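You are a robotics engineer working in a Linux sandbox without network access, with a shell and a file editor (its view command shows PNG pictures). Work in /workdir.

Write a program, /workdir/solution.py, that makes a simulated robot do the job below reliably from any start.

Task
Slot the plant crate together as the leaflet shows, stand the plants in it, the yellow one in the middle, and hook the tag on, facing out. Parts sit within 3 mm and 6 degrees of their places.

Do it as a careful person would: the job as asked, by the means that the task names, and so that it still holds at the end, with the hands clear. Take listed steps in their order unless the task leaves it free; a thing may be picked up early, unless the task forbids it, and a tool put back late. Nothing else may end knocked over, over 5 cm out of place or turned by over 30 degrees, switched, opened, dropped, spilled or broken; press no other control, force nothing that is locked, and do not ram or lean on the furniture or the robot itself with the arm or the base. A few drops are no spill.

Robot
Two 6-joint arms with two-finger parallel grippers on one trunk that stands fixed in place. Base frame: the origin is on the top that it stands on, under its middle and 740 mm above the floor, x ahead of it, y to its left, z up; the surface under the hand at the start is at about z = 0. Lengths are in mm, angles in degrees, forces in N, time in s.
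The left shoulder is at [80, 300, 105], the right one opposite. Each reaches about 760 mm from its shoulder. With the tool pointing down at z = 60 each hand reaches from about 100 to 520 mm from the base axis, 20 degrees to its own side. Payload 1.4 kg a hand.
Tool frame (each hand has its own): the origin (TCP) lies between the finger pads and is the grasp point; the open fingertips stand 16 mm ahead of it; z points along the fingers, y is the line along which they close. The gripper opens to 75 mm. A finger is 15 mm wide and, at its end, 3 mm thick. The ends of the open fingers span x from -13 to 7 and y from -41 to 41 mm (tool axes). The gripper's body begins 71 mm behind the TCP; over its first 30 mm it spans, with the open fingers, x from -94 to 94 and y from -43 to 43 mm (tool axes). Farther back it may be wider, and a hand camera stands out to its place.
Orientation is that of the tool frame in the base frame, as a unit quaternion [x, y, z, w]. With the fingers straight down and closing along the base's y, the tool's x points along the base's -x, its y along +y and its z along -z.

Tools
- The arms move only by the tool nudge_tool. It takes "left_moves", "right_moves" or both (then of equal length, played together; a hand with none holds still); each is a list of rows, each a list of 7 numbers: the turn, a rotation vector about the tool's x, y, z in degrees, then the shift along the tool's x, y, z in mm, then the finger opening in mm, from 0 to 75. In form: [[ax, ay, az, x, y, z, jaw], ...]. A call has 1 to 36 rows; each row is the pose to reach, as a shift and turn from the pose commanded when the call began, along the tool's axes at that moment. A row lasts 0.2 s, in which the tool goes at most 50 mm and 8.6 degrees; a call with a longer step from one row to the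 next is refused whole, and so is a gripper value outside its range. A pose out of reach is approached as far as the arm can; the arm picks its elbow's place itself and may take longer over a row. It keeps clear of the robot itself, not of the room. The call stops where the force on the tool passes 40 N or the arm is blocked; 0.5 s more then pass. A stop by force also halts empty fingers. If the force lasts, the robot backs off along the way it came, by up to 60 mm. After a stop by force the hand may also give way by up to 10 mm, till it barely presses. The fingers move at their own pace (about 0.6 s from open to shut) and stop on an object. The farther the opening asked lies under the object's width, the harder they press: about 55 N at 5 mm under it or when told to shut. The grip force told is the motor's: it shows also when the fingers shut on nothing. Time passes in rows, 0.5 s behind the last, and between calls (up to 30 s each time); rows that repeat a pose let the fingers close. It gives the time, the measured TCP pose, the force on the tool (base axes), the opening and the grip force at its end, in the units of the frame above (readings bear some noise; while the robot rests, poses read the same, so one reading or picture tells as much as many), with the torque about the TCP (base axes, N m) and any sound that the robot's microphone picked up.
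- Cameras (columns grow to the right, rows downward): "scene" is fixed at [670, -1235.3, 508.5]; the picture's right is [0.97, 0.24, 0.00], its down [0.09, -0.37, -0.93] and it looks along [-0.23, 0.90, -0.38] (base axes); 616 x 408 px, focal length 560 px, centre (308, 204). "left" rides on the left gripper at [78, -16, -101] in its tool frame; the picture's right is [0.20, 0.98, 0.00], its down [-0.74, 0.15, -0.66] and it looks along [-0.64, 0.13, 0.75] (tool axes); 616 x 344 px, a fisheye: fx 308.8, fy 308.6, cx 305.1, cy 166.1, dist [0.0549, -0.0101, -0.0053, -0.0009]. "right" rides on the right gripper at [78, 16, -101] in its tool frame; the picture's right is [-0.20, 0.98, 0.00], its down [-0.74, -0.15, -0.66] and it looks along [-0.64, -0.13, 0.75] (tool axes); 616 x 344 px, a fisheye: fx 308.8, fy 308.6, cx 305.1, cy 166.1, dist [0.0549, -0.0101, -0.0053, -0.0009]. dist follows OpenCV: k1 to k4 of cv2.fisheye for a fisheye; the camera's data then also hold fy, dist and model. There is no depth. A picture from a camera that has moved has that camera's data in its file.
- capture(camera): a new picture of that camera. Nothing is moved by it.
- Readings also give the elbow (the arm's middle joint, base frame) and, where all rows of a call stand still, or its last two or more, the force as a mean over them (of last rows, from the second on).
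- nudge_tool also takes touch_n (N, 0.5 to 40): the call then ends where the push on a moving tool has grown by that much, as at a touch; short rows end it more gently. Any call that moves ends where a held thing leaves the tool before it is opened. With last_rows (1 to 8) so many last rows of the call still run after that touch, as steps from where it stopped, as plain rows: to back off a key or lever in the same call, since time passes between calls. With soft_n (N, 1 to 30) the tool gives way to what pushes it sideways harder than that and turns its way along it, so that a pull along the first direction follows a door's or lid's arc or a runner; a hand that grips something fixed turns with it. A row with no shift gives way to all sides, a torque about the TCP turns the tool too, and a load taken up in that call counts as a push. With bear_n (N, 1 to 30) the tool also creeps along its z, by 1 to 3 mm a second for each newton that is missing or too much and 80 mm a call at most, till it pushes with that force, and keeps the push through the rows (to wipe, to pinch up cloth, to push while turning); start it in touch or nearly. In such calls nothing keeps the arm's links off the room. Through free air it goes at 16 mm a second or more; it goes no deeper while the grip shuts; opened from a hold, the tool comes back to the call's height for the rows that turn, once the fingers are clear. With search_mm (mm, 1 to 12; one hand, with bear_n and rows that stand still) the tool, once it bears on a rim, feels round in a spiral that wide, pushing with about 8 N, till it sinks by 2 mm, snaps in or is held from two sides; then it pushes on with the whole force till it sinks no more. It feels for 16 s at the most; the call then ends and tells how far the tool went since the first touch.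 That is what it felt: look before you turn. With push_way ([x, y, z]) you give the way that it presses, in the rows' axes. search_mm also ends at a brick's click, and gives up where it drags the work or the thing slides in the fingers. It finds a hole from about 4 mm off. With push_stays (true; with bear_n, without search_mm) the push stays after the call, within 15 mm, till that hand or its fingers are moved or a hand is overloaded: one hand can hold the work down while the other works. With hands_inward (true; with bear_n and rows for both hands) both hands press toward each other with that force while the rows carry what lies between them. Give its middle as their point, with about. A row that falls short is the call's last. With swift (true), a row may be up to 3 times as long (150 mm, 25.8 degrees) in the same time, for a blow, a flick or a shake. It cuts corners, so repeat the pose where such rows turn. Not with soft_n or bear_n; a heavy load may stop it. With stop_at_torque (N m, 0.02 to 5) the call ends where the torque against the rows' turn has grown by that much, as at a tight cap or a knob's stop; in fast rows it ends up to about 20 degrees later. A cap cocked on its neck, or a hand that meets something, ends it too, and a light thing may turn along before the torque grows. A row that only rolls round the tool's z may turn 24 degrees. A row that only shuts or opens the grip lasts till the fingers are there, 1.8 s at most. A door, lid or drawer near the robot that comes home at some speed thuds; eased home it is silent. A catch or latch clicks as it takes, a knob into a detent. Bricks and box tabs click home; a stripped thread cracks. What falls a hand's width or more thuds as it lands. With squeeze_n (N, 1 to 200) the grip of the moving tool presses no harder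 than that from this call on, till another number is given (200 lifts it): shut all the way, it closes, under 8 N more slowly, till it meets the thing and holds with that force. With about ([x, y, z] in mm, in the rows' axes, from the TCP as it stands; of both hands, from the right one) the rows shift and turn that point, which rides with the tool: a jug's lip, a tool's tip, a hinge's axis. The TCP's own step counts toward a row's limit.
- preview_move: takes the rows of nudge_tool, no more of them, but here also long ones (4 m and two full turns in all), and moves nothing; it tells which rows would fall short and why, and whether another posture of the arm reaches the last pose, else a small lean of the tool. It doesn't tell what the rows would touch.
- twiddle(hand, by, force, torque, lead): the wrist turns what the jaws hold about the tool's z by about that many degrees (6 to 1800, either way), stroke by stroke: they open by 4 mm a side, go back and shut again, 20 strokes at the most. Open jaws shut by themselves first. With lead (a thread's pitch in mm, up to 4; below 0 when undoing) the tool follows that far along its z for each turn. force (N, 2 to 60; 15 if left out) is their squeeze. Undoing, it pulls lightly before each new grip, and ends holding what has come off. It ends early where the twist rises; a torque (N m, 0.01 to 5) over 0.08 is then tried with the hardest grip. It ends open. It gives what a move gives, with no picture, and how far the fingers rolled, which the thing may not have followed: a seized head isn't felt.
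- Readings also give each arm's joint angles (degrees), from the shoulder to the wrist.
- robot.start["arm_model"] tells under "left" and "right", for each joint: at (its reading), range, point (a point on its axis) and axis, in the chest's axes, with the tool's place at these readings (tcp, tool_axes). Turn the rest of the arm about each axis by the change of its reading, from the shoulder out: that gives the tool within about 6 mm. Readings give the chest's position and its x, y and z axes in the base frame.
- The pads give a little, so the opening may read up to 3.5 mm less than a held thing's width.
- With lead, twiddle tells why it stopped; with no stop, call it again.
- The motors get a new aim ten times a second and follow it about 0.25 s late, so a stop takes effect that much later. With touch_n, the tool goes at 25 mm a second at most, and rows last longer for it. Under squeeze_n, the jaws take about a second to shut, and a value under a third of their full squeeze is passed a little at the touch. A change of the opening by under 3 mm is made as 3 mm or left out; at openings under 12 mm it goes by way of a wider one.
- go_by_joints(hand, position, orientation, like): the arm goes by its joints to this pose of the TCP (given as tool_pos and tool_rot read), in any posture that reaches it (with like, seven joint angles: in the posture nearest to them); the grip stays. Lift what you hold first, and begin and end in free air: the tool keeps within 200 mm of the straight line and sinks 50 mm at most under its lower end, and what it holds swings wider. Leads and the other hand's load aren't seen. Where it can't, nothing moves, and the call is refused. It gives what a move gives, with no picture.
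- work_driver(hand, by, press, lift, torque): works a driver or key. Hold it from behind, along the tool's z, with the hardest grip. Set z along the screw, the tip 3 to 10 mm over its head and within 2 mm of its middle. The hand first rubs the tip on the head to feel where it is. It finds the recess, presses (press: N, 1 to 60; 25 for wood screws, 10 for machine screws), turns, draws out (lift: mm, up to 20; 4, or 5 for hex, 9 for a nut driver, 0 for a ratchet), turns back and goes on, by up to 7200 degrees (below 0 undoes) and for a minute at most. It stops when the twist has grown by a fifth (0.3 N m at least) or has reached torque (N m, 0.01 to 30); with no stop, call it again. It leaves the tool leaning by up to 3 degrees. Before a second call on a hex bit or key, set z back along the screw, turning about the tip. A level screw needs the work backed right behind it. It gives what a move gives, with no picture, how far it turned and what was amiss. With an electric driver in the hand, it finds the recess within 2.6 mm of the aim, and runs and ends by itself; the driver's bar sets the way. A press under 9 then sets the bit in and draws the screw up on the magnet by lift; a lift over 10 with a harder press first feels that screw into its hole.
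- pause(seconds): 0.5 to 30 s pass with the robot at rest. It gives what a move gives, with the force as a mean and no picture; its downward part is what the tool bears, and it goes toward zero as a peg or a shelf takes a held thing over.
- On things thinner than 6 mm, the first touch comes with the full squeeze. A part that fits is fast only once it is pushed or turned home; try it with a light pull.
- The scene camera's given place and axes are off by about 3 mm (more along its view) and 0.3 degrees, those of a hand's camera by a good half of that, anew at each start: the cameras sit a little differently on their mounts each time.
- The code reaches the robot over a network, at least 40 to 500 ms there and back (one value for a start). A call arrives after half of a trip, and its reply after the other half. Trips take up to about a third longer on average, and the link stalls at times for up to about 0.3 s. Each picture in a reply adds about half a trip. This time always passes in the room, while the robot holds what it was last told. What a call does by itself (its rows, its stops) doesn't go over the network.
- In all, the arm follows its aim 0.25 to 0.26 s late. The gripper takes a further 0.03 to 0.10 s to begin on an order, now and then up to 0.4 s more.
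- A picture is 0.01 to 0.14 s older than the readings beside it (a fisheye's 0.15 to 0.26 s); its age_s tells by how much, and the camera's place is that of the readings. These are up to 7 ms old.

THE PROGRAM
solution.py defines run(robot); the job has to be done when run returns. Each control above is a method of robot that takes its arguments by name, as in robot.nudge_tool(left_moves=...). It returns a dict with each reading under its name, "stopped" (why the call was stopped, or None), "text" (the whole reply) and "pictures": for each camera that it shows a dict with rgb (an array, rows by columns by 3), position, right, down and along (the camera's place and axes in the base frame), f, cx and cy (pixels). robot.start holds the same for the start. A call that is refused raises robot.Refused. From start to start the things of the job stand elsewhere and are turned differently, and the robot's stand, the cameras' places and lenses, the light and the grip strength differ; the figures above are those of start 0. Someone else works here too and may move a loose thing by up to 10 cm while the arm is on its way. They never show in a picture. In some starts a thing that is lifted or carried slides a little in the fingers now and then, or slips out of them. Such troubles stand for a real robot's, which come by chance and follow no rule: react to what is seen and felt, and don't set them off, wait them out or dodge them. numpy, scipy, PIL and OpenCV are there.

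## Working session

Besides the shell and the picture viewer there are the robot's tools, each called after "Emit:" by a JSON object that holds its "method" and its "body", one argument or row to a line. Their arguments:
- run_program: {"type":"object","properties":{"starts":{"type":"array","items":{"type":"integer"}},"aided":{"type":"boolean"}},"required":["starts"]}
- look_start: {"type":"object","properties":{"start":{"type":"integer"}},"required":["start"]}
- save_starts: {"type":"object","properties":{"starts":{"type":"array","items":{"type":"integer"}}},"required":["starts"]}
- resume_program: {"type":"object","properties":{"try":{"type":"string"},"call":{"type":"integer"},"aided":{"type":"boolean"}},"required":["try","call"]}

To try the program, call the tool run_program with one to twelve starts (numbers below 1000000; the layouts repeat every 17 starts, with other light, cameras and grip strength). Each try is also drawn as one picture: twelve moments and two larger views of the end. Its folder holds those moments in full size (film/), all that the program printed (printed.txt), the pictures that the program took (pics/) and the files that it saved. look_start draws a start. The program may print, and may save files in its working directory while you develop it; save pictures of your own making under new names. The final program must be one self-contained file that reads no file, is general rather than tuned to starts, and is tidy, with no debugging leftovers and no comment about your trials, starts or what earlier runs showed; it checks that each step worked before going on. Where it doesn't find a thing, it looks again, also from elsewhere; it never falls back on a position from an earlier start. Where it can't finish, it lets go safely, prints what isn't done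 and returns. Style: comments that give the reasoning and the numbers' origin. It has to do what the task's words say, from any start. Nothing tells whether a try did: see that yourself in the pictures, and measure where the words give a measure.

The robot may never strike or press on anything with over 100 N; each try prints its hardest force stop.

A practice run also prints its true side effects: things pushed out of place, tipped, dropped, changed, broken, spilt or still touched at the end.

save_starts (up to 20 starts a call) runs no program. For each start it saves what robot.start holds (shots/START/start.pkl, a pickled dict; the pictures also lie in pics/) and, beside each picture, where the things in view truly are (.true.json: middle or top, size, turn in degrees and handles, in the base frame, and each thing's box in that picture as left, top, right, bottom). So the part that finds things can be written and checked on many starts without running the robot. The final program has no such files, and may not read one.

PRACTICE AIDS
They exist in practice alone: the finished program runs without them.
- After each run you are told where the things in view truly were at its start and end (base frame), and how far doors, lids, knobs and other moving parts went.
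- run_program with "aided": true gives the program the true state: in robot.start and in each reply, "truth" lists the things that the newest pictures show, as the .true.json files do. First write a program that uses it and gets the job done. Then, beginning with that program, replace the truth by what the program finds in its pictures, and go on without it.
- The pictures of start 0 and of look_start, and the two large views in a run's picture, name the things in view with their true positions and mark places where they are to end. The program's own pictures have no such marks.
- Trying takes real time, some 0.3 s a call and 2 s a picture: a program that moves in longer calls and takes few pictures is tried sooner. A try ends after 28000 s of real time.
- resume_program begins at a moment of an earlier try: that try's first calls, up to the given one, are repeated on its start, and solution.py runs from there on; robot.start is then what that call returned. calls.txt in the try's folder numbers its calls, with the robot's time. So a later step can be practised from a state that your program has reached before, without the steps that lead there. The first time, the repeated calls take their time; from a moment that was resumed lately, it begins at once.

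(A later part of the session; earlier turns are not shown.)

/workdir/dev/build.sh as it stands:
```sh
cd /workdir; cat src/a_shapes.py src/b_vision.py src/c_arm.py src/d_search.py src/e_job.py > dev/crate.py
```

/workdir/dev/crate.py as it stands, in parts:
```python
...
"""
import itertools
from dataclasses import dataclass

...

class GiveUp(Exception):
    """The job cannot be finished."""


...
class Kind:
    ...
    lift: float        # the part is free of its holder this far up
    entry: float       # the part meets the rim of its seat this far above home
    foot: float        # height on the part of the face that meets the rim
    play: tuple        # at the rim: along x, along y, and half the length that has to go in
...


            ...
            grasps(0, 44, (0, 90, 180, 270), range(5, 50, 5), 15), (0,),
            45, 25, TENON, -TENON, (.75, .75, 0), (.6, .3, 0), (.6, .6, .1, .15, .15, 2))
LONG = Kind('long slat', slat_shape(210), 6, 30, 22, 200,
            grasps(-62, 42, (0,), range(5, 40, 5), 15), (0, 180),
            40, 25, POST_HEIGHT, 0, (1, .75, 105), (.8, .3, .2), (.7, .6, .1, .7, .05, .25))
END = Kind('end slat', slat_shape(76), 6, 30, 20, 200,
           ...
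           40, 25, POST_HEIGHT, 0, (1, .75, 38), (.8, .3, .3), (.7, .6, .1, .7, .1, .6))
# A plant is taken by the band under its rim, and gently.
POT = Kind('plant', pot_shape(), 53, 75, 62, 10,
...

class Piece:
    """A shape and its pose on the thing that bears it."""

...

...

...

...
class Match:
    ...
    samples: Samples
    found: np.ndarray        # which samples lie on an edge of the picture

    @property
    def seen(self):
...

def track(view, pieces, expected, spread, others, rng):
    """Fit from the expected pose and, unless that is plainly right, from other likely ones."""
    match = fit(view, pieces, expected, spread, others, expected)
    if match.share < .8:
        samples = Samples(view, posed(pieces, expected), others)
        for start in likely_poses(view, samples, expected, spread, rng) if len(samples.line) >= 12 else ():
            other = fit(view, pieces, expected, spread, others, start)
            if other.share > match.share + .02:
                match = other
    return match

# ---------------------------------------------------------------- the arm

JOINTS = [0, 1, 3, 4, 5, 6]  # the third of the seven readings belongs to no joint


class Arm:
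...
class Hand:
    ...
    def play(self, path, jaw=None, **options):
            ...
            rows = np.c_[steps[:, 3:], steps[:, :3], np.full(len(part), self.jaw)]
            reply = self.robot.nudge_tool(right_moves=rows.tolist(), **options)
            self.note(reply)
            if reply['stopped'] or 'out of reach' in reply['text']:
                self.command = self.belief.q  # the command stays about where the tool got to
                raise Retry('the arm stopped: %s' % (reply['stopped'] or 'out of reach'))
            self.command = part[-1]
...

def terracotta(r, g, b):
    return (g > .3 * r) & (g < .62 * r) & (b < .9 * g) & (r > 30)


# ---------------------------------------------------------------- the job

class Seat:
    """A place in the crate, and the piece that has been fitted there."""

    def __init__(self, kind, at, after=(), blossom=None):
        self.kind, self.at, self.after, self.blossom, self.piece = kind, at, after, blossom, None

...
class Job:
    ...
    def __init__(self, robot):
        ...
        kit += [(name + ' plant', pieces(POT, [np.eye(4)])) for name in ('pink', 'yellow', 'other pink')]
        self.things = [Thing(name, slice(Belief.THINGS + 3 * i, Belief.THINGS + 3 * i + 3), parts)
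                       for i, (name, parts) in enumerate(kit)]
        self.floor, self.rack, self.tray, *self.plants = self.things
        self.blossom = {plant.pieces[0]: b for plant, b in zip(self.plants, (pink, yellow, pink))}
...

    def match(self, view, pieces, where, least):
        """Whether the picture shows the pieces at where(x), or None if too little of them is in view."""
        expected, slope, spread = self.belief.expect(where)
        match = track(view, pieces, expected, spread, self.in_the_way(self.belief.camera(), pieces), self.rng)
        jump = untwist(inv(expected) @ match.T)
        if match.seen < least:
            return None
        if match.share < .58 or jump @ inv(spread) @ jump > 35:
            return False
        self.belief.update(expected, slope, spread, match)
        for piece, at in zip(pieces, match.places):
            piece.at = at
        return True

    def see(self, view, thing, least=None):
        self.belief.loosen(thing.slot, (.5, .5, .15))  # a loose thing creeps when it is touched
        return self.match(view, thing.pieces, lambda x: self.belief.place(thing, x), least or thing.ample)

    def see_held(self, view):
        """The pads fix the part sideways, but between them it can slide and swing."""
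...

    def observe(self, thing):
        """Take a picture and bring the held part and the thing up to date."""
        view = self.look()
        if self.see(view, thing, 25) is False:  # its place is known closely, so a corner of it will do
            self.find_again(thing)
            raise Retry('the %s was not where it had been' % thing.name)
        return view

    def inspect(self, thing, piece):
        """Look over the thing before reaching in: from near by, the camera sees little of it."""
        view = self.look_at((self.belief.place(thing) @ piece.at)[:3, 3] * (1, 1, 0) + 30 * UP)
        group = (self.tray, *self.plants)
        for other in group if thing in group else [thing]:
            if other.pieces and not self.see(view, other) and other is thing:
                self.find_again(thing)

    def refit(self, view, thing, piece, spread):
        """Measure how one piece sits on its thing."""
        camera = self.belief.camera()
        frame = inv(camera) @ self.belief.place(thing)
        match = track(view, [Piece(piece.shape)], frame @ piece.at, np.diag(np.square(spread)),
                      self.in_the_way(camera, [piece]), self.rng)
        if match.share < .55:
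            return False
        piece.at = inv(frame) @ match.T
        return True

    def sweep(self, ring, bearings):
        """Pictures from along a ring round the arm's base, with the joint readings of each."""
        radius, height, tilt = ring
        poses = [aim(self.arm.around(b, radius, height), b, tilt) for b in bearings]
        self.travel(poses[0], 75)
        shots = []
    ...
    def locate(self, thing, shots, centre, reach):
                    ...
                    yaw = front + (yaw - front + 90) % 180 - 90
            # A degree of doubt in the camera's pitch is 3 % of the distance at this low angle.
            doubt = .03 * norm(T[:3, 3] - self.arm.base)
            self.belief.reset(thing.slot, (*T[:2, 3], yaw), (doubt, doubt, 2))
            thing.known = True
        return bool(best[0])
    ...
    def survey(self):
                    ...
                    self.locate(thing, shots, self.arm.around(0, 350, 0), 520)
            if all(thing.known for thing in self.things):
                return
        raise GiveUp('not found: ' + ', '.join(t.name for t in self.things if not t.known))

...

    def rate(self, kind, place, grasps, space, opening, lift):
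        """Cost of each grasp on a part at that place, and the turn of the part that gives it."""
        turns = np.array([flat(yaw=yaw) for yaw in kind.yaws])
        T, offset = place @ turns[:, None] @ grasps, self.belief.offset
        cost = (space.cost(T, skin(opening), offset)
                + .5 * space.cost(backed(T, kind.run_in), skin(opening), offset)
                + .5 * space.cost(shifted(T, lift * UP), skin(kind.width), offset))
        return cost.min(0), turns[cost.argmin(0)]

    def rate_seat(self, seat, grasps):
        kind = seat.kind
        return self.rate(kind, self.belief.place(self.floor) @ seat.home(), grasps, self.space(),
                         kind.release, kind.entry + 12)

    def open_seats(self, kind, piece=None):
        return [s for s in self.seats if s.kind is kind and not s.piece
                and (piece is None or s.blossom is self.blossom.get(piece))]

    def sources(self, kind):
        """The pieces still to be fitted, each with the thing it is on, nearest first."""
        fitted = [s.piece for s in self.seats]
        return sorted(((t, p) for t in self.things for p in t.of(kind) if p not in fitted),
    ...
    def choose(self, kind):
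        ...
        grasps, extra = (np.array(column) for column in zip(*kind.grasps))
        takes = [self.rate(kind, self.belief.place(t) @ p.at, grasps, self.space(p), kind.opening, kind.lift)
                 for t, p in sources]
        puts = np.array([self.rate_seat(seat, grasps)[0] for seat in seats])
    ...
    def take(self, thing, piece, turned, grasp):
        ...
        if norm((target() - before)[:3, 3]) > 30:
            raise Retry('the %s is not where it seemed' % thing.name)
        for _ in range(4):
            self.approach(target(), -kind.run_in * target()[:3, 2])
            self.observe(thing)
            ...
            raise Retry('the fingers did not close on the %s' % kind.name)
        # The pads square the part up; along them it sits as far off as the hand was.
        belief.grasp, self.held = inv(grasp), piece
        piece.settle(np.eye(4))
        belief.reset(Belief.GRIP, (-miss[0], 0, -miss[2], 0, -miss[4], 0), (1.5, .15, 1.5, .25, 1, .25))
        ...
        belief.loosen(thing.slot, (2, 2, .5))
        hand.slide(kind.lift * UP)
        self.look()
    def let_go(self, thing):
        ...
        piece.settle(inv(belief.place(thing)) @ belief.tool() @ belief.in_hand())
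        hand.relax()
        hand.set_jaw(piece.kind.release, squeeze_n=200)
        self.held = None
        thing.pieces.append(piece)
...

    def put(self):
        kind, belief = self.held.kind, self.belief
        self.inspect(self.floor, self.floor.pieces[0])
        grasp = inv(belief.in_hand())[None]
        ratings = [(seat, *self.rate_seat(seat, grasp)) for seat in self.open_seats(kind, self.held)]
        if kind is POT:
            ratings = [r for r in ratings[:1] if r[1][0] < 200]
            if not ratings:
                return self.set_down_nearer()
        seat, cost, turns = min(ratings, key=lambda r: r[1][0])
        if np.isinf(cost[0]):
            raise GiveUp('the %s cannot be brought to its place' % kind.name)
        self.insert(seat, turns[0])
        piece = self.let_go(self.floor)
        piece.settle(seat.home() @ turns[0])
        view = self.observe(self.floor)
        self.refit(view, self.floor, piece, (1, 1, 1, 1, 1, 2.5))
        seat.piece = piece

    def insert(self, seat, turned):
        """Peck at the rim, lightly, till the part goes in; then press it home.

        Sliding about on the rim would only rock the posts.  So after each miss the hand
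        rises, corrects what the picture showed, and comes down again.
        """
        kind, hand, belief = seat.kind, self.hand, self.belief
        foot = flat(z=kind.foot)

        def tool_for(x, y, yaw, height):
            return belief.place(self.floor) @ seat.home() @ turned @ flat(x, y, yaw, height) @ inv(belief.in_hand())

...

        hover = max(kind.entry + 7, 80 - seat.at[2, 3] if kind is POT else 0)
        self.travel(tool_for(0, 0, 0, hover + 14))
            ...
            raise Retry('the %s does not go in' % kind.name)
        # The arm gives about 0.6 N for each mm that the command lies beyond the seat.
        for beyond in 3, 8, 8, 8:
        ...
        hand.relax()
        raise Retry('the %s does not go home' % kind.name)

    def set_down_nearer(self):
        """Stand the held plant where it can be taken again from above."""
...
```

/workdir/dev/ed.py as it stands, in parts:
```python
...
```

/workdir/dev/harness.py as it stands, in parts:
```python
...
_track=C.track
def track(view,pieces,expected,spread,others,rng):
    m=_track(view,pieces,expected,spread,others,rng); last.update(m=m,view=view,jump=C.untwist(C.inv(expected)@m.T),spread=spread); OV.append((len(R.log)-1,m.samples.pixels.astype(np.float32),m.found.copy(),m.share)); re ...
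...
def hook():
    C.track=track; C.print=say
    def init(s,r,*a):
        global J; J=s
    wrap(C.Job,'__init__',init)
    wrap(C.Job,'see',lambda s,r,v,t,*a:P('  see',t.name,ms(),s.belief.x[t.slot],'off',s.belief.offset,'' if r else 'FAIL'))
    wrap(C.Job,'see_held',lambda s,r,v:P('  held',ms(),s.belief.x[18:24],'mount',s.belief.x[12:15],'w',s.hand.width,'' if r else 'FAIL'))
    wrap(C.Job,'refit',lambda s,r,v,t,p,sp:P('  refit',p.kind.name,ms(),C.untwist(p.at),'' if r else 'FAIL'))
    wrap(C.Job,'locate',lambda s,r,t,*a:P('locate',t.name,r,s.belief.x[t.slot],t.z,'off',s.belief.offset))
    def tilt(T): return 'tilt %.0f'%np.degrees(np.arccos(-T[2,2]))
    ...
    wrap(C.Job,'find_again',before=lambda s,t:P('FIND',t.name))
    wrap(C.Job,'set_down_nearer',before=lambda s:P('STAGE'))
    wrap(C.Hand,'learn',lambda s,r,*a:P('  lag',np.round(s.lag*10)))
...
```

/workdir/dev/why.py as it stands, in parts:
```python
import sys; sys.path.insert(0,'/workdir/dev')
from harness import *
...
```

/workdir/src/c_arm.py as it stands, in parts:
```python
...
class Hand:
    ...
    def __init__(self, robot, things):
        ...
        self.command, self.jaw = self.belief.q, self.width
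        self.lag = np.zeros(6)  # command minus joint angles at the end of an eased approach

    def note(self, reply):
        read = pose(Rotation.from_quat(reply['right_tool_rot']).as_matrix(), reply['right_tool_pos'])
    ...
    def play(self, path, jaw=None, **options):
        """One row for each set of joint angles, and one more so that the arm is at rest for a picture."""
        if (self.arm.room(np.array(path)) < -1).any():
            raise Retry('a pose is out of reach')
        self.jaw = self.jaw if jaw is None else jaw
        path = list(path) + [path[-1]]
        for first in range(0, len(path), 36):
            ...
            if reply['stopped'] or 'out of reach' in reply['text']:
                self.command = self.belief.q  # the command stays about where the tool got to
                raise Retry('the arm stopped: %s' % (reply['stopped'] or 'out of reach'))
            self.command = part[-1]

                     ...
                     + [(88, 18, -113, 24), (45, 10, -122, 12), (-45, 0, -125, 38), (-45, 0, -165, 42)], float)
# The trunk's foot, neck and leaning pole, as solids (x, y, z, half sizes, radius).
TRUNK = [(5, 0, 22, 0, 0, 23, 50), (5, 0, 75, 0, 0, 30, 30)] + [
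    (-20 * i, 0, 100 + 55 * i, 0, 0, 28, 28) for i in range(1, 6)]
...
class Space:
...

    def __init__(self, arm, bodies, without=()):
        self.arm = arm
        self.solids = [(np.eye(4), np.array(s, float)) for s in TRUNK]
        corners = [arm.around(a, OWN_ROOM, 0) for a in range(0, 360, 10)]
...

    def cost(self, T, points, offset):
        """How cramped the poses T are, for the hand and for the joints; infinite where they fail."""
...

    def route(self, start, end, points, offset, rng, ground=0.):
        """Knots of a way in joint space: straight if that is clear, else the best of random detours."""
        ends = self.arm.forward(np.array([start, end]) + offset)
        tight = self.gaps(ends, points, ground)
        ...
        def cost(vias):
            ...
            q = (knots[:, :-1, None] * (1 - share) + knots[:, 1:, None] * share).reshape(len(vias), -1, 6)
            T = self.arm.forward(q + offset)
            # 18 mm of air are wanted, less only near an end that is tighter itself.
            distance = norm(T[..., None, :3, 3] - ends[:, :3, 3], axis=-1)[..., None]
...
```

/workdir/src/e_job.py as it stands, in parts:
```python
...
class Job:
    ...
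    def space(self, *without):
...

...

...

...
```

```bash
cd /workdir && cat > /tmp/e1.py <<'E'
import sys; sys.path.insert(0,'/workdir/dev')
from ed import *
# 1 own column
sub('c_arm','''# The trunk's foot, neck and leaning pole, as solids (x, y, z, half sizes, radius).
TRUNK = [(5, 0, 22, 0, 0, 23, 50), (5, 0, 75, 0, 0, 30, 30)] + [''','''# The arm's own column and the trunk's foot, neck and leaning pole, as solids (x, y, z, half sizes, radius).
TRUNK = [(60, -300, 85, 0, 0, 85, 48), (5, 0, 22, 0, 0, 23, 50), (5, 0, 75, 0, 0, 30, 30)] + [''')
# 2 tabu
sub('c_arm','''        self.lag = np.zeros(6)  # command minus joint angles at the end of an eased approach
''','''        self.lag = np.zeros(6)  # command minus joint angles at the end of an eased approach
        self.shunned = []  # joint angles that have led to trouble
''')
sub('c_arm','''        if (self.arm.room(np.array(path)) < -1).any():
            raise Retry('a pose is out of reach')
        self.jaw =''','''        if (self.arm.room(np.array(path)) < -1).any():
            self.shunned.append(path[-1])
            raise Retry('a pose is out of reach')
        self.jaw =''')
sub('c_arm','''                self.command = self.belief.q  # the command stays about where the tool got to
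''','''                self.command = self.belief.q  # the command stays about where the tool got to
                self.shunned.append(path[-1])
''')
sub('c_arm','''    def __init__(self, arm, bodies, without=()):
        self.arm = arm
''','''    def __init__(self, hand, bodies, without=()):
        self.arm = arm = hand.arm
        self.offset, self.shunned = hand.belief.offset, hand.shunned
''')
cut('c_arm','    def cost(self, T, points, offset):','    def route(self','''    def cost(self, T, points):
        """How cramped the poses T are, for the hand and for the joints; infinite where they fail."""
        q = self.arm.inverse(T) - self.offset
        room = self.arm.room(q)
        cost = np.full(room.shape, np.inf)
        able = room > 1
        if able.any():
            gaps = self.gaps(T[able], points)
            least = gaps.min(-1)  # the solids are a little too large, so a slight overlap may yet pass
            cost[able] = (np.maximum(9 - room[able], 0) ** 2 / 3 + (np.maximum(12 - gaps, 0) ** 2).sum(-1) / 10
                          + np.where(least < -4, np.inf, 15 * np.maximum(2 - least, 0))
                          + sum(25 * np.exp(-(norm(q[able] - bad, axis=-1) / 15) ** 2) for bad in self.shunned))
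        return cost

    def above(self, T, points):
        """The nearest pose at cruising height; the wrist only gets there leaning outward or drawn in."""
        if lowest(T, points) >= CRUISE and self.arm.room(self.arm.inverse(T) - self.offset) > 2.5:
            return T
        out = turn([0, 0, self.arm.bearing(T[:3, 3])])
        ways = np.array(list(itertools.product(range(0, 35, 5), (0, 20, 45, 80, 130, 200), (0, 22))))
        poses = pose(turn(-ways[:, :1] * out[:, 1]) @ T[:3, :3], T[:3, 3] - ways[:, 1:2] * out[:, 0])
        poses[:, 2, 3] += np.maximum(CRUISE - lowest(poses, points), 0) + ways[:, 2]
        cost = self.cost(poses, points) + ways @ (.3, .08, .08)
        if np.isinf(cost.min()):
            raise Retry('no way up to cruising height')
        return poses[cost.argmin()]

''')
sub('c_arm','def route(self, start, end, points, offset, rng, ground=0.):','def route(self, start, end, points, rng, ground=0.):')
sub('c_arm','np.array([start, end]) + offset)','np.array([start, end]) + self.offset)')
sub('c_arm','T = self.arm.forward(q + offset)\n            # 18','T = self.arm.forward(q + self.offset)\n            # 18')
sub('e_job','return Space(self.arm, self.bodies(), without)','return Space(self.hand, self.bodies(), without)')
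sub('e_job','self.hand_skin(opening), self.belief.offset, self.rng, ground)','self.hand_skin(opening), self.rng, ground)')
sub('e_job','''        hand, offset = self.hand, self.belief.offset
        opening = hand.jaw''','''        hand = self.hand
        opening = hand.jaw''')
sub('e_job','space.above(P, points, offset)','space.above(P, points)')
sub('e_job','self.space().cost(poses, points, self.belief.offset)','self.space().cost(poses, points)')
# 3 track
cut('b_vision','def track(',None,'''def track(view, pieces, expected, spread, others, rng):
    """Fit from the expected pose and, unless that is plainly right, from other likely ones."""
    def surprise(match):
        jump = untwist(inv(expected) @ match.T)
        return jump @ inv(spread) @ jump

    matches = [fit(view, pieces, expected, spread, others, expected)]
    if matches[0].share < .8:
        samples = Samples(view, posed(pieces, expected), others)
        if len(samples.line) >= 12:
            matches += [fit(view, pieces, expected, spread, others, start)
                        for start in likely_poses(view, samples, expected, spread, rng)]
    match = max(matches, key=lambda m: m.share - .005 * surprise(m) + .02 * (m is matches[0]))
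    match.surprise = surprise(match)
    return match
''')
sub('b_vision','''    found: np.ndarray        # which samples lie on an edge of the picture
''','''    found: np.ndarray        # which samples lie on an edge of the picture
    surprise: float = 0.     # squared distance from the expected pose, in units of its spread
''')
E
python3 /tmp/e1.py; grep -n "offset" src/e_job.py
```

```text
80:        return self.arm.forward(self.hand.command + self.belief.offset)
194:        shots = [(view, self.arm.forward(q + self.belief.offset) @ CAMERA @ twist(x[Belief.MOUNT]))
268:        T, offset = place @ turns[:, None] @ grasps, self.belief.offset
269:        cost = (space.cost(T, skin(opening), offset)
270:                + .5 * space.cost(backed(T, kind.run_in), skin(opening), offset)
271:                + .5 * space.cost(shifted(T, lift * UP), skin(kind.width), offset))
```

```bash
cd /workdir && grep -n -E "plant|SAY|FIND" runs/012_start2/detail.txt | head -60; python3 - <<'E'
import json,glob,numpy as np
for s in range(17):
    d=json.load(open('/workdir/shots/%d/pics/000_scene.true.json'%s))
    d=d if isinstance(d,list) else d['things']
    P=[(t['name'][0],np.array(t['centre'][:2])) for t in d if 'dianthus' in t['name']]
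    print(s,[(n,c.astype(int).tolist(),int(np.hypot(*(c-(60,-300))))) for n,c in P],[int(np.linalg.norm(a[1]-b[1])) for i,a in enumerate(P) for b in P[:i]])
E
```

```text
3:[38] locate plant board True [ 661.2 -487.2  -31.6] 0.0 off [-0.   0.1 -0.1 -0.1  0.9 -1.1]
4:[38] locate pink plant True [ 597.8 -461.3    0. ] 8.0 off [-0.   0.1 -0.1 -0.1  0.9 -1.1]
5:[38] locate yellow plant True [ 703.7 -507.8   -0. ] 8.0 off [-0.   0.1 -0.1 -0.1  0.9 -1.1]
6:[38] locate other pink plant True [ 687.9 -404.8   -0. ] 8.0 off [-0.   0.1 -0.1 -0.1  0.9 -1.1]
261:[256]   see plant board n187 0.94 d0 [ 667.  -485.9  -31.9] off [ 0.3  0.  -0.4 -0.3  0.9 -0.7] 
262:[256]   see pink plant n80 0.88 d1 [ 610.8 -462.7    0. ] off [ 0.2  0.  -0.4 -0.3  0.9 -0.7] 
263:[256]   see yellow plant n68 0.63 d14 [ 776.1 -534.    -0. ] off [ 0.3 -0.  -0.3 -0.3  0.9 -0.7] 
264:[256]   see other pink plant n58 0.83 d24 [ 611.9 -456.9   -0. ] off [ 0.7  0.  -0.4 -0.3  0.8 -0.7] 
265:[256] SAY Stopped: no plant is within reach
0 [('p', [603, -474], 570), ('y', [700, -548], 686), ('p', [710, -442], 665)] [122, 111, 106]
1 [('p', [613, -401], 562), ('y', [730, -437], 683), ('p', [703, -334], 643)] [122, 112, 106]
2 [('p', [607, -462], 570), ('y', [719, -509], 691), ('p', [702, -404], 650)] [121, 111, 106]
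3 [('p', [596, -471], 562), ('y', [700, -534], 681), ('p', [699, -428], 651)] [121, 111, 106]
4 [('p', [601, -393], 548), ('y', [711, -444], 666), ('p', [698, -339], 639)] [121, 111, 105]
5 [('p', [613, -445], 571), ('y', [693, -537], 675), ('p', [725, -435], 678)] [121, 112, 106]
6 [('p', [594, -504], 571), ('y', [714, -525], 691), ('p', [674, -427], 626)] [121, 111, 105]
7 [('p', [620, -456], 581), ('y', [731, -506], 701), ('p', [717, -400], 664)] [121, 112, 106]
8 [('p', [607, -461], 570), ('y', [690, -550], 677), ('p', [718, -448], 674)] [121, 111, 105]
9 [('p', [611, -458], 573), ('y', [725, -500], 694), ('p', [703, -396], 650)] [121, 110, 106]
10 [('p', [619, -459], 581), ('y', [717, -531], 696), ('p', [726, -425], 677)] [121, 112, 106]
11 [('p', [622, -436], 578), ('y', [707, -524], 684), ('p', [733, -421], 683)] [122, 112, 106]
12 [('p', [608, -453], 568), ('y', [714, -511], 687), ('p', [709, -405], 657)] [120, 111, 106]
13 [('p', [600, -382], 546), ('y', [677, -476], 641), ('p', [711, -375], 655)] [121, 111, 106]
14 [('p', [604, -481], 573), ('y', [700, -557], 689), ('p', [712, -451], 669)] [122, 112, 106]
15 [('p', [635, -435], 590), ('y', [723, -519], 698), ('p', [745, -415], 694)] [121, 111, 106]
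16 [('p', [585, -459], 548), ('y', [697, -508], 670), ('p', [682, -403], 630)] [122, 112, 106]
```

```bash
cd /workdir && python3 - <<'E'
import sys,pickle,numpy as np
np.set_printoptions(precision=1,suppress=True,linewidth=200)
L=pickle.load(open('runs/012_start1/log.pkl','rb'))
for a,b in (268,273),(298,303),(329,334),(360,365):
    for i in range(a,b):
        n,k,r=L[i]
        if n!='capture': print(i,n,len(k['right_moves']),{x:k[x] for x in k if x!='right_moves'},np.array(k['right_moves'][-1]),r['right_tool_pos'],r['right_joint angles'],r['right_width'],r['right_gripper_force'],r['right_contact_force'],r['time'])
    print()
print(L[362][2]['text'])
E
```

```text
268 nudge_tool 26 {} [-0.1  0.8  0.2  5.1  3.3  6.6 75. ] [611.5, -403.3, 61.7] [-11.1, 49.0, 0.0, 52.4, 46.9, 85.5, -11.3] 75.1 0.2 [-4.6, 1.1, -0.5] 463.0
270 nudge_tool 3 {'squeeze_n': 10} [-0. -0. -0. -0. -0.  0.  0.] [612.7, -402.9, 59.2] [-11.0, 49.5, 0.0, 51.9, 46.9, 85.6, -11.0] 51.0 11.1 [3.1, -0.3, 1.1] 466.1
271 nudge_tool 3 {} [-0. -0. -0. -0. -0.  0.  0.] [612.7, -402.9, 59.2] [-11.0, 49.5, 0.0, 51.9, 46.9, 85.6, -11.0] 51.0 11.2 [3.2, -1.0, 2.6] 467.3
272 nudge_tool 5 {} [  0.   -0.   -0.  -13.2  -0.8 -21.2   0. ] [611.6, -403.8, 82.7] [-11.1, 50.2, 0.0, 45.2, 53.1, 85.6, -10.9] 51.0 10.8 [6.6, -0.8, 0.2] 468.9

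298 nudge_tool 26 {} [-0.7  1.2  0.6  5.4  3.8  2.8 75. ] [703.0, -333.5, 65.8] [-5.4, 60.4, 0.0, 37.4, 36.0, 76.3, -16.5] 75.1 0.0 [-6.1, 0.7, -0.7] 518.6
300 nudge_tool 3 {'squeeze_n': 10} [0. 0. 0. 0. 0. 0. 0.] [703.4, -333.2, 65.8] [-5.4, 61.1, 0.0, 36.0, 37.0, 76.3, -16.4] 50.5 9.8 [13.1, -2.0, 2.7] 521.5
301 nudge_tool 3 {} [0. 0. 0. 0. 0. 0. 0.] [703.2, -333.1, 65.1] [-5.4, 61.1, 0.0, 36.2, 36.9, 76.3, -16.5] 50.5 10.0 [3.5, -1.0, 2.1] 522.7
302 nudge_tool 5 {} [  0.   -0.   -0.  -18.1  -1.  -17.2   0. ] [696.8, -332.8, 80.2] [-5.4, 62.9, 0.0, 28.1, 44.8, 76.4, -16.5] 50.5 10.7 [-11.7, 0.8, -2.9] 524.3

329 nudge_tool 26 {} [ 0.1  1.   0.1  4.6  2.   0.9 75. ] [728.1, -438.6, 65.8] [-13.6, 61.8, 0.0, 41.3, 19.9, 79.7, -10.1] 74.5 0.1 [-7.1, 1.7, -0.2] 579.3
331 nudge_tool 3 {'squeeze_n': 10} [ 0. -0.  0. -0.  0.  0.  0.] [727.0, -438.2, 61.2] [-13.5, 62.2, 0.0, 41.1, 20.2, 80.0, -9.8] 51.6 6.1 [4.6, -2.1, 0.4] 582.0
332 nudge_tool 3 {} [ 0. -0.  0. -0.  0.  0.  0.] [727.0, -438.2, 61.2] [-13.5, 62.2, 0.0, 41.1, 20.2, 80.0, -9.8] 51.6 6.2 [4.5, -1.2, 1.5] 583.2
333 nudge_tool 5 {} [  0.   -0.   -0.  -20.8  -1.  -13.8   0. ] [724.0, -436.5, 83.7] [-13.4, 62.2, 0.0, 35.8, 26.3, 80.0, -9.8] 51.6 6.4 [-7.0, 1.5, -0.7] 584.8

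360 nudge_tool 20 {} [ 1.   1.2 -0.4  3.7 -4.4  2.6 34. ] [627.1, -515.0, 55.5] [-19.5, 50.6, 0.0, 55.6, 31.1, 95.4, 3.0] 34.0 0.0 [-4.5, 1.4, -1.2] 634.6
362 nudge_tool 3 {'squeeze_n': 15} [ 0. -0.  0.  0. -0. -0.  0.] [627.9, -515.5, 54.0] [-19.5, 51.0, 0.0, 55.3, 31.0, 95.5, 3.2] 13.2 15.1 [-0.9, 0.2, 0.1] 637.3
363 nudge_tool 3 {} [ 0. -0.  0.  0. -0. -0.  0.] [627.9, -515.5, 54.0] [-19.5, 51.0, 0.0, 55.3, 31.0, 95.5, 3.2] 13.2 14.8 [-0.5, 0.7, -0.1] 638.5
364 nudge_tool 7 {} [ -0.   -0.    0.  -30.3  -1.5 -33.2   0. ] [627.6, -515.4, 101.4] [-19.5, 51.0, 0.0, 44.8, 41.1, 95.5, 3.2] 13.2 15.1 [-5.0, 2.4, -0.9] 640.5

time: 637.3
left_tool_pos: [398.5, 296.3, 116.9]
left_tool_rot: [-0.001, 1.0, -0.003, -0.004]
left_contact_force: [0.3, 0.3, 0.1]
left_mean force: [0.01, -0.01, 0.05]
left_moment: [-0.01, -0.04, -0.03]
left_width: 75.1
left_gripper_force: 0.1
left_joint angles: [0.4, 25.2, 0.0, 75.6, 79.7, 89.7, 0.5]
left_elbow: [193.0, 299.0, 344.0]
right_tool_pos: [627.9, -515.5, 54.0]
right_tool_rot: [0.2, 0.909, -0.095, 0.354]
right_contact_force: [-0.9, 0.2, 0.1]
right_mean force: [-1.07, 0.15, -0.07]
right_moment: [0.01, -0.03, 0.0]
right_width: 13.2
right_gripper_force: 15.1
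right_joint angles: [-19.5, 51.0, 0.0, 55.3, 31.0, 95.5, 3.2]
right_elbow: [272.0, -375.1, 271.0]
right joints allow a turn about the tool's z of: [110.0, -120.0]
chest position: [0.2, -0.0, 105.1]
chest axes: [[1.0, 0.0, 0.0], [0.0, 1.0, 0.0], [0.0, 0.0, 1.0]]
```

```bash
cd /workdir && cat > /tmp/e2.py <<'E'
import sys; sys.path.insert(0,'/workdir/dev')
from ed import *
sub('a_shapes','''class GiveUp(Exception):''','''class Moved(Retry):
    """A thing is not where the map has it."""

    def __init__(self, thing):
        super().__init__('the %s is not where it was' % thing.name)
        self.thing = thing


class GiveUp(Exception):''')
sub('a_shapes','''    entry: float       # the part meets the rim of its seat this far above home
''','''    rims: tuple        # the part meets a rim of its seat this far above home
''')
sub('a_shapes','45, 25, TENON, -TENON,','45, 25, (TENON,), -TENON,')
sub('a_shapes','40, 25, POST_HEIGHT, 0,','40, 25, (POST_HEIGHT,), 0,',2)
cut('a_shapes',"# A plant is taken by","class Piece",'''# A plant is taken by the band under its rim, and gently; the farthest ones need the fingertips.
POT = Kind('plant', pot_shape(), 53, 75, 62, 10,
           [(backed(aim((-3, 0, 55 - t / 9), 0, t), short), abs(t - 20) / 10 + short)
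            for short in (0, 6) for t in (*range(10, 50, 5), *range(50, 66, 3))],
           tuple(range(0, 360, 15)), 70, 25, (12,), 0, (2.5, 2.5, 0), (1, 1, 0), (1.5, 1.5, .3, .7, .7, .01))
# The tag is held by the fingertips, as one of them has to pass between the slat and the flowers.
TAG = Kind('tag', tag_shape(), 14, 34, 20, 15,
           [(backed(T, 8), cost) for T, cost in grasps(0, 0, (0, 180), range(20, 60, 5), 25)], (0,),
           35, 45, (31, 12), -12, (2, 1, 12), (.5, .5, .5), (1.5, .7, .2, 1.5, .3, 1.5))


''')
sub('c_arm','''            reply = self.robot.nudge_tool(right_moves=rows.tolist(), **options)
''','''            try:
                reply = self.robot.nudge_tool(right_moves=rows.tolist(), **options)
            except self.robot.Refused as why:
                raise Retry('a move was refused: %s' % why)
''')
sub('d_search','''def terracotta(r, g, b):
    return (g > .3 * r) & (g < .62 * r) & (b < .9 * g) & (r > 30)
''','''def terracotta(r, g, b):
    return (g > .3 * r) & (g < .62 * r) & (b < .9 * g) & (r > 30)


def blooms(view, T, blossom):
    """Whether that colour shows over a pot at T (camera frame); None if the place is out of view."""
    points = np.array(list(itertools.product(range(-15, 16, 5), range(-15, 16, 5), (75, 85))))
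    row, column, shows = view.cells(view.project(apply(T, points)))
    if shows.mean() > .7:
        return bool(blossom(*view.image[row, column][shows].T).mean() > .08)
''')
cut('e_job','    def match(self','    def see(self','''    def match(self, view, pieces, where, least):
        """Whether the picture shows the pieces at where(x), or None if too little of them is in view."""
        expected, slope, spread = self.belief.expect(where)
        others = self.in_the_way(self.belief.camera(), pieces)
        match = track(view, pieces, expected, spread, others, self.rng)
        if match.seen < least:
            return None
        if match.share < .58 or match.surprise > 35:
            return False
        if pieces[0].kind is POT and pieces[0] is not self.held:  # the pots are all alike
            if (blooms(view, match.T, self.blossom[pieces[0]]) is False
                    or any(shape is POT.shape and norm((T - match.T)[:3, 3]) < 40 for shape, T in others)):
                return False
        self.belief.update(expected, slope, spread, match)
        for piece, at in zip(pieces, match.places):
            piece.at = at
        return True

''')
cut('e_job','    def observe(self','    def sweep(self','''    def observe(self, thing):
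        """Take a picture and bring the held part and the thing up to date."""
        view = self.look()
        if self.see(view, thing, 25) is False:  # its place is known closely, so a corner of it will do
            raise Moved(thing)
        return view

    def inspect(self, thing, piece):
        """Look over the thing before reaching in: from near by, the camera sees little of it."""
        view = self.look_at((self.belief.place(thing) @ piece.at)[:3, 3] * (1, 1, 0) + 30 * UP)
        if not self.see(view, thing):
            raise Moved(thing)
        group = (self.tray, *self.plants)
        for other in group if thing in group else ():
            if other.pieces and other is not thing:
                self.see(view, other)
        return view

    def refit(self, view, piece, spread):
        """Measure how one piece sits in the crate: whether it was found, or None if it hardly shows."""
        camera = self.belief.camera()
        frame = inv(camera) @ self.belief.place(self.floor)
        match = track(view, [Piece(piece.shape)], frame @ piece.at, np.diag(np.square(spread)),
                      self.in_the_way(camera, [piece]), self.rng)
        if match.seen >= 20 and match.share >= .55:
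            piece.at = inv(frame) @ match.T
            return True
        if piece.kind is POT:  # the slats hide the pot, but not its flowers
            return blooms(view, frame @ piece.at, self.blossom[piece])
        return None if match.seen < 30 else False

''')
sub('e_job','''            # A degree of doubt in the camera's pitch is 3 % of the distance at this low angle.
            doubt = .03 * norm(T[:3, 3] - self.arm.base)
            self.belief.reset(thing.slot, (*T[:2, 3], yaw), (doubt, doubt, 2))
''','''            # At this low angle, a degree of doubt in the camera's pitch is 3 % of the distance.
            out = (T[:3, 3] - self.arm.base) * (1, 1, 0)
            self.belief.reset(thing.slot, (*T[:2, 3], yaw), (.015 * norm(out), .015 * norm(out), 2))
            self.belief.P[thing.slot, thing.slot] += np.outer(.03 * out, .03 * out)
''')
cut('e_job','    def rate(self','    def open_seats','''    def rate(self, kind, place, grasps, space, opening, lift):
        """Cost of each grasp on a part at that place, and the turn of the part that gives it."""
        turns = np.array([flat(yaw=yaw) for yaw in kind.yaws])
        T = place @ turns[:, None] @ grasps
        cost = (space.cost(T, skin(opening)) + .5 * space.cost(backed(T, kind.run_in), skin(opening))
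                + .5 * space.cost(shifted(T, lift), skin(kind.width)))
        return cost.min(0), turns[cost.argmin(0)]

    def rate_seat(self, seat, grasps):
        kind = seat.kind
        return self.rate(kind, self.belief.place(self.floor) @ seat.home(), grasps, self.space(),
                         kind.release, (kind.rims[0] + 12) * UP)

    def way_out(self, thing, piece):
        """Straight up out of a holder; a plant stands free and comes inward, where the arm reaches higher."""
        place = (self.belief.place(thing) @ piece.at)[:3, 3]
        if thing is self.floor:
            return (piece.kind.rims[0] + 12) * UP
        return piece.kind.lift * UP - (12 * unit(place - self.arm.base) if piece.kind is POT else 0)

''')
sub('e_job','''self.space(p), kind.opening, kind.lift)
                 for t, p in sources]''','''self.space(p), kind.opening,
                           self.way_out(t, p)) for t, p in sources]''')
sub('e_job','''            raise Retry('the %s is not where it seemed' % thing.name)
''','''            raise Retry('the %s is not where it seemed' % thing.name)
        lift = self.way_out(thing, piece)
''')
sub('e_job','''        # The pads square the part up; along them it sits as far off as the hand was.
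''','''        # The pads square the part up; along them it sits as far off as the hand was.
        miss = untwist(inv(target()) @ belief.tool())
''')
sub('e_job','hand.slide(kind.lift * UP)','hand.slide(lift)')
cut('e_job','    def put(self):','    def insert(self','''    def put(self):
        kind, belief = self.held.kind, self.belief
        self.inspect(self.floor, self.floor.pieces[0])
        grasp = inv(belief.in_hand())[None]
        ratings = [(seat, *self.rate_seat(seat, grasp)) for seat in self.open_seats(kind, self.held)]
        seat, cost, turns = min(ratings[:1] if kind is POT else ratings, key=lambda r: r[1][0])
        if kind is POT and cost[0] > 200:
            return self.set_down()
        if np.isinf(cost[0]):
            raise GiveUp('the %s cannot be brought to its place' % kind.name)
        self.insert(seat, turns[0])
        seat.piece = self.let_go(self.floor)
        seat.piece.settle(seat.home() @ turns[0])
        if not self.refit(self.observe(self.floor), seat.piece, SEATED):
            self.confirm(self.inspect(self.floor, seat.piece), seat)

    def confirm(self, view, seat):
        """A piece that is seen out of its seat has to be taken again."""
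        piece = seat.piece
        if self.refit(view, piece, SEATED) is False:
            if not self.refit(view, piece, (3, 3, 15, 4, 4, 6)):
                seat.piece = None
                raise GiveUp('a %s has left its place' % seat.kind.name)
            error = untwist(inv(piece.rest) @ piece.at)
            if norm(error[:3]) > 3 or norm(error[3:]) > 6:
                seat.piece = None
                piece.settle(piece.at)
                raise Retry('a %s is not home' % seat.kind.name)

''')
cut('e_job','        hover = max(kind.entry + 7','        # The arm gives about','''        def descend(error):
            for rim in kind.rims:
                hand.slide(-(error[3] - rim + 6) * UP, 2)
                error = measure()
                if error[3] > rim - 3:
                    break
            return error

        entry = kind.rims[0]
        hover = max(entry + 7, 80 - seat.at[2, 3] if kind is POT else 0)  # a pot has to pass the slats
        self.travel(tool_for(0, 0, 0, hover + 14))
        measure()
        for _ in range(3):
            self.approach(tool_for(0, 0, 0, hover), 14 * UP)
            error = measure()
            hand.learn(belief.tool())
            if kind is not POT or margin(error) > -2.5:
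                break
        wish, patience = np.zeros(3), 0
        for count in range(24):
            hand.ease(tool_for(*wish, entry + 3.5), (hover - entry + 7) * UP)
            before = measure()
            hand.learn(belief.tool(), max(1 / (count + 1.4), .35))  # a running mean
            patience += 1
            if chances(before) @ odds < (.8 - .1 * patience) * (chances(wish) @ odds):
                continue
            error = descend(before)
            if error[3] < kind.rims[-1] - 3:
                break
            odds *= 1 - .85 * chances(before)
            wish, patience = -biases[(chances(-biases) @ odds).argmax()], 0
        else:
            raise Retry('the %s does not go in' % kind.name)
''')
sub('e_job','''        hand.relax()
        raise Retry('the %s does not go home' % kind.name)
''','''        raise Retry('the %s does not go home' % kind.name)
''')
cut('e_job','    def set_down_nearer',None,'''    def set_down(self):
        """Stand the held part on a free spot, where it can be taken again from above."""
        belief, kind = self.belief, self.held.kind
        space, grasps = self.space(), np.array([inv(belief.in_hand()), min(kind.grasps, key=lambda g: g[1])[0]])
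        load = kind.shape.skin()
        best = np.inf, None
        for bearing, radius in itertools.product(range(-60, 20, 5), range(290, 580, 30)):
            xy = self.arm.around(bearing, radius, 0)[:2]
            grounds = {self.ground_at(xy + d) for d in rectangle(0, 0, 60, 60)}
            place = flat(*xy, bearing, max(grounds) - load[:, 2].min())
            if len(grounds) == 1 and space.gaps(place, load + (0, 0, 25, 0)).min() > 22:
                cost, turns = self.rate(kind, place, grasps, space, kind.opening, 25 * UP)
                total = cost.sum() + norm(place[:3, 3] - belief.tool()[:3, 3]) / 50
                if total < best[0]:
                    best = total, place @ turns[0]
        if best[1] is None:
            raise GiveUp('there is no room to set the %s down' % kind.name)
        place = best[1]
        self.travel(shifted(place, 25 * UP) @ inv(belief.in_hand()))
        self.see(self.look(), self.tray)
        self.approach(shifted(place, -5 * UP) @ inv(belief.in_hand()), 30 * UP)
        spot = next(t for t in self.things if not t.pieces)
        spot.z, spot.known = place[2, 3], True
        belief.reset(spot.slot, (*(belief.tool() @ belief.in_hand())[:2, 3], yaw_of(place)), (4, 4, 1))
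        self.let_go(spot).settle(np.eye(4))

    def withdraw(self):
        """Out of whatever the hand is in, the way it came."""
        T = self.belief.tool()
        low = lowest(T, self.hand_skin(self.hand.jaw)[-len(self.held.shape.skin()) if self.held else 0:])
        if low < 80:
            with contextlib.suppress(Retry):  # then the way up to cruising height has to do
                self.hand.relax()
                self.hand.slide((85 - low) * UP if self.held else -45 * T[:3, 2])

    # ------------------------------------------------------------ the whole

    def step(self):
        """Fit the next part in the leaflet's order; after the last one, look over the crate."""
        kind = self.held.kind if self.held else next(seat.kind for seat in self.seats if not seat.piece)
        if not self.held:
            if kind in (POT, TAG):
                self.inspect(*self.sources(kind)[0])
            self.take(*self.choose(kind))
        self.put()

    def do(self):
        self.survey()
        troubles, missing = {}, None
        while True:
            done = sum(bool(seat.piece) for seat in self.seats)
            try:
                if missing:
                    self.find_again(missing)
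                    missing = None
                if done == len(self.seats):
                    view = self.inspect(self.floor, self.floor.pieces[0])
                    for seat in self.seats:
                        self.confirm(view, seat)
                    return
                self.step()
            except Retry as why:
                troubles[done] = troubles.get(done, 0) + 1
                if troubles[done] > 8:
                    raise GiveUp(why)
                print('Trying again:', why)
                missing = why.thing if isinstance(why, Moved) else missing
                self.withdraw()

    def leave(self):
        """Set down what is still held, and take the hand away from the work."""
        with contextlib.suppress(Retry, GiveUp):
            if self.held:
                self.withdraw()
                self.set_down()
        with contextlib.suppress(Retry):
            self.travel(aim(self.arm.around(-30, 250, 180), -30, 13), self.hand.jaw if self.held else 75)


def run(robot):
    job = Job(robot)
    try:
        job.do()
        print('The crate is built, planted and tagged.')
    except (GiveUp, Retry) as why:
        left = [seat.kind.name for seat in job.seats if not seat.piece]
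        print('Stopped: %s.  Not done: %s.' % (why, ', '.join(left) or 'the last check'))
    job.leave()
''')
sub('e_job','''        self.things = [Thing(name,''','''        kit += [('loose part', [])]
        self.things = [Thing(name,''')
sub('e_job','self.floor, self.rack, self.tray, *self.plants = self.things','self.floor, self.rack, self.tray, *self.plants, self.loose = self.things')
sub('e_job','if all(thing.known for thing in self.things):','if all(thing.known for thing in self.things if thing.pieces):')
sub('e_job','for t in self.things if not t.known))','for t in self.things if t.pieces and not t.known))')
sub('e_job','''        spot = next(t for t in self.things if not t.pieces)
''','''        spot = next(t for t in self.plants if not t.pieces) if kind is POT else self.loose
''')
sub('e_job','''class Seat:''','''SEATED = (1, 1, 1, 1, 1, 2.5)  # how far a piece that went home may be from its place


class Seat:''')
sub('a_shapes','import itertools\n','import contextlib\nimport itertools\n')
E
python3 /tmp/e2.py && sh dev/build.sh && python3 - <<'E'
import re
p='/workdir/dev/harness.py'; s=open(p).read()
s=s.replace("lambda s,r,v,t,p,sp:P('  refit',p.kind.name,ms(),C.untwist(p.at),'' if r else 'FAIL')","lambda s,r,v,p,sp:P('  refit',p.kind.name,ms(),C.untwist(p.at),'' if r else 'FAIL %s'%r)")
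s=s.replace("'set_down_nearer'","'set_down'").replace("s.belief.offset,'' if r else 'FAIL'))","s.belief.offset,'' if r else 'FAIL %s'%r))")
s=s.replace("    C.track=track; C.print=say\n","    C.track=track; C.print=say\n    _b=C.blooms\n    def blooms(v,T,b):\n        r=_b(v,T,b); pts=np.array(list(C.itertools.product(range(-15,16,5),range(-15,16,5),(75,85)))); ro,co,sh=v.cells(v.project(C.apply(T,pts)))\n        if r is not None: P('    blooms',b.__name__,'%.2f'%b(*v.image[ro,co][sh].T).mean(),r)\n        return r\n    C.blooms=blooms\n")
open(p,'w').write(s)
E
python3 -m pyflakes dev/crate.py 2>&1 | head; grep -n "entry" src/*.py
cat > dev/feas.py <<'E'
# plan-only check of pots and tag in every layout, from the true places
import sys,json,pickle; sys.path.insert(0,'/workdir/dev')
from why import *
class Rb: pass
def tilt(T): return np.degrees(np.arccos(-T[2,2]))
for s in map(int,sys.argv[1:]):
    r=Rb(); r.start=pickle.load(open('/workdir/shots/%d/start.pkl'%s,'rb')); j=Job(r); b=j.belief
    d=json.load(open('/workdir/shots/%d/pics/000_scene.true.json'%s)); d=d if isinstance(d,list) else d['things']
    g=lambda n:[t for t in d if n in t['name']]
    def setp(t,c,yaw,z=0): b.x[t.slot]=(*c[:2],yaw); t.known=True; t.z=z
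    setp(j.floor,g('floor')[0]['centre'],g('floor')[0]['yaw']); setp(j.rack,g('timber')[0]['centre'],g('timber')[0]['yaw'])
    t=g('tag')
    if not t: print(s,'no tag'); continue
    T=flat(*t[0]['centre'][:2],t[0]['yaw'])@flat(0,100); setp(j.tray,T[:3,3],t[0]['yaw'])
    for p,t in zip(j.plants,[g('pink')[0],g('yellow')[0],g('pink')[1]]): setp(p,t['centre'],0,8)
    j.rack.pieces=j.rack.pieces[:1]
    for seat in j.seats[:8]: seat.piece=Piece(seat.kind.shape,seat.home(),seat.kind); j.floor.pieces.append(seat.piece)
    out=[]
    for kind in POT,POT,POT,TAG:
        t,p,turned,grasp=j.choose(kind); T=b.place(t)@p.at@turned@grasp
        c=j.rate(kind,b.place(t)@p.at,grasp[None],j.space(p),kind.opening,j.way_out(t,p))[0][0]
        w=why(j,T,kind.opening,p).split(' [')[0]
        t.pieces.remove(p); seat=j.open_seats(kind,p)[0]; c2,tu=j.rate_seat(seat,grasp[None])
        w2=why(j,b.place(j.floor)@seat.home()@tu[0]@grasp,kind.release).split(' [')[0]
        out.append('%s t%.0f c%.0f (%s) put %.0f (%s)'%(t.name[:6],tilt(T),c,w[:22],c2[0],w2[:22]))
        p.settle(seat.home()); seat.piece=p; j.floor.pieces.append(p)
    print(s,' | '.join(out[1:]))
E
python3 dev/feas.py $(seq 0 16)
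```

```text
python3.13: No module named pyflakes
src/e_job.py:456:        entry = kind.rims[0]
src/e_job.py:457:        hover = max(entry + 7, 80 - seat.at[2, 3] if kind is POT else 0)  # a pot has to pass the slats
src/e_job.py:468:            hand.ease(tool_for(*wish, entry + 3.5), (hover - entry + 7) * UP)
0 other  t50 c1 (room 16 gap 17 post@cr) put 15 (room 31 gap 3 long sla) | yellow t53 c0 (room 13 gap 26 @plant ) put 18 (room 43 gap 3 plant@cr) | plant  t40 c0 (room 43 gap 14 @plant ) put 10 (room 58 gap 4 plant@cr)
1 other  t45 c0 (room 12 gap 30 plant@y) put 11 (room 48 gap 4 post@cra) | yellow t53 c0 (room 13 gap 26 @plant ) put 18 (room 44 gap 3 plant@cr) | plant  t40 c0 (room 38 gap 14 @plant ) put 10 (room 45 gap 4 plant@cr)
2 other  t45 c0 (room 10 gap 35 @plant ) put 24 (room 40 gap 2 end slat) | yellow t56 c0 (room 12 gap 18 @plant ) put 19 (room 29 gap 3 plant@cr) | plant  t40 c0 (room 32 gap 14 @plant ) put 10 (room 38 gap 4 plant@cr)
3 other  t50 c0 (room 16 gap 15 plant@y) put 20 (room 19 gap 3 long sla) | yellow t53 c0 (room 20 gap 26 @plant ) put 18 (room 39 gap 3 plant@cr) | plant  t40 c0 (room 43 gap 14 @plant ) put 10 (room 53 gap 4 plant@cr)
4 other  t45 c0 (room 18 gap 21 plant@y) put 11 (room 47 gap 4 post@cra) | yellow t50 c0 (room 19 gap 30 @plant ) put 18 (room 54 gap 3 plant@cr) | plant  t40 c0 (room 51 gap 14 @plant ) put 10 (room 46 gap 4 plant@cr)
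5 yellow t50 c1 (room 9 gap 10 @plant b) put 7 (room 33 gap 6 plant@cr) | other  t53 c0 (room 15 gap 23 @plant ) put 51 (room 31 gap 0 long sla) | plant  t40 c0 (room 48 gap 14 @plant ) put 10 (room 40 gap 4 plant@cr)
6 other  t40 c0 (room 14 gap 39 @plant ) put 12 (room 30 gap 2 post@cra) | yellow t56 c0 (room 19 gap 18 @plant ) put 19 (room 33 gap 3 plant@cr) | plant  t50 c0 (room 41 gap 14 @plant ) put 37 (room 36 gap 2 post@cra)
7 other  t53 c0 (room 22 gap 27 @plant ) put 11 (room 39 gap 3 long sla) | yellow t59 c0 (room 13 gap 10 @plant ) put 20 (room 42 gap 3 plant@cr) | plant  t45 c0 (room 42 gap 14 @plant ) put 18 (room 47 gap 4 plant@cr)
8 other  t50 c0 (room 13 gap 30 post@cr) put 11 (room 34 gap 3 long sla) | yellow t53 c0 (room 23 gap 26 @plant ) put 18 (room 42 gap 3 plant@cr) | plant  t35 c2 (room 36 gap 8 post@cra) put 11 (room 50 gap 3 plant@cr)
9 other  t45 c0 (room 11 gap 35 @plant ) put 11 (room 28 gap 4 post@cra) | yellow t56 c0 (room 13 gap 18 @plant ) put 19 (room 37 gap 3 plant@cr) | plant  t45 c0 (room 43 gap 14 @plant ) put 18 (room 40 gap 4 plant@cr)
10 other  t53 c0 (room 12 gap 34 ground) put 11 (room 31 gap 3 long sla) | yellow t56 c0 (room 17 gap 18 @plant ) put 19 (room 40 gap 3 plant@cr) | plant  t40 c0 (room 37 gap 12 post@cr) put 10 (room 49 gap 4 plant@cr)
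11 other  t53 c0 (room 14 gap 18 plant@y) put 11 (room 32 gap 3 long sla) | yellow t53 c0 (room 12 gap 26 @plant ) put 18 (room 37 gap 3 plant@cr) | plant  t35 c5 (room 32 gap 5 post@cra) put 11 (room 46 gap 3 plant@cr)
12 other  t50 c0 (room 27 gap 33 @plant ) put 15 (room 40 gap 3 long sla) | yellow t53 c0 (room 13 gap 26 @plant ) put 18 (room 32 gap 3 plant@cr) | plant  t40 c0 (room 40 gap 14 @plant ) put 10 (room 44 gap 4 plant@cr)
13 yellow t45 c0 (room 19 gap 18 plant@o) put 8 (room 40 gap 5 plant@cr) | other  t50 c0 (room 29 gap 31 @plant ) put 37 (room 30 gap 1 long sla) | plant  t30 c0 (room 35 gap 14 @plant ) put 13 (room 41 gap 2 plant@cr)
14 other  t50 c0 (room 9 gap 25 plant@ye) put 15 (room 45 gap 3 long sla) | yellow t56 c0 (room 23 gap 18 @plant ) put 19 (room 37 gap 3 plant@cr) | plant  t40 c0 (room 41 gap 14 @plant ) put 10 (room 41 gap 4 plant@cr)Traceback (most recent call last):
  File "/workdir/dev/feas.py", line 20, in <module>
    t,p,turned,grasp=j.choose(kind); T=b.place(t)@p.at@turned@grasp
                     ~~~~~~~~^^^^^^
  File "/workdir/dev/crate.py", line 1389, in choose
    raise GiveUp('no grasp takes a %s to its place' % kind.name)
crate.GiveUp: no grasp takes a tag to its place
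```

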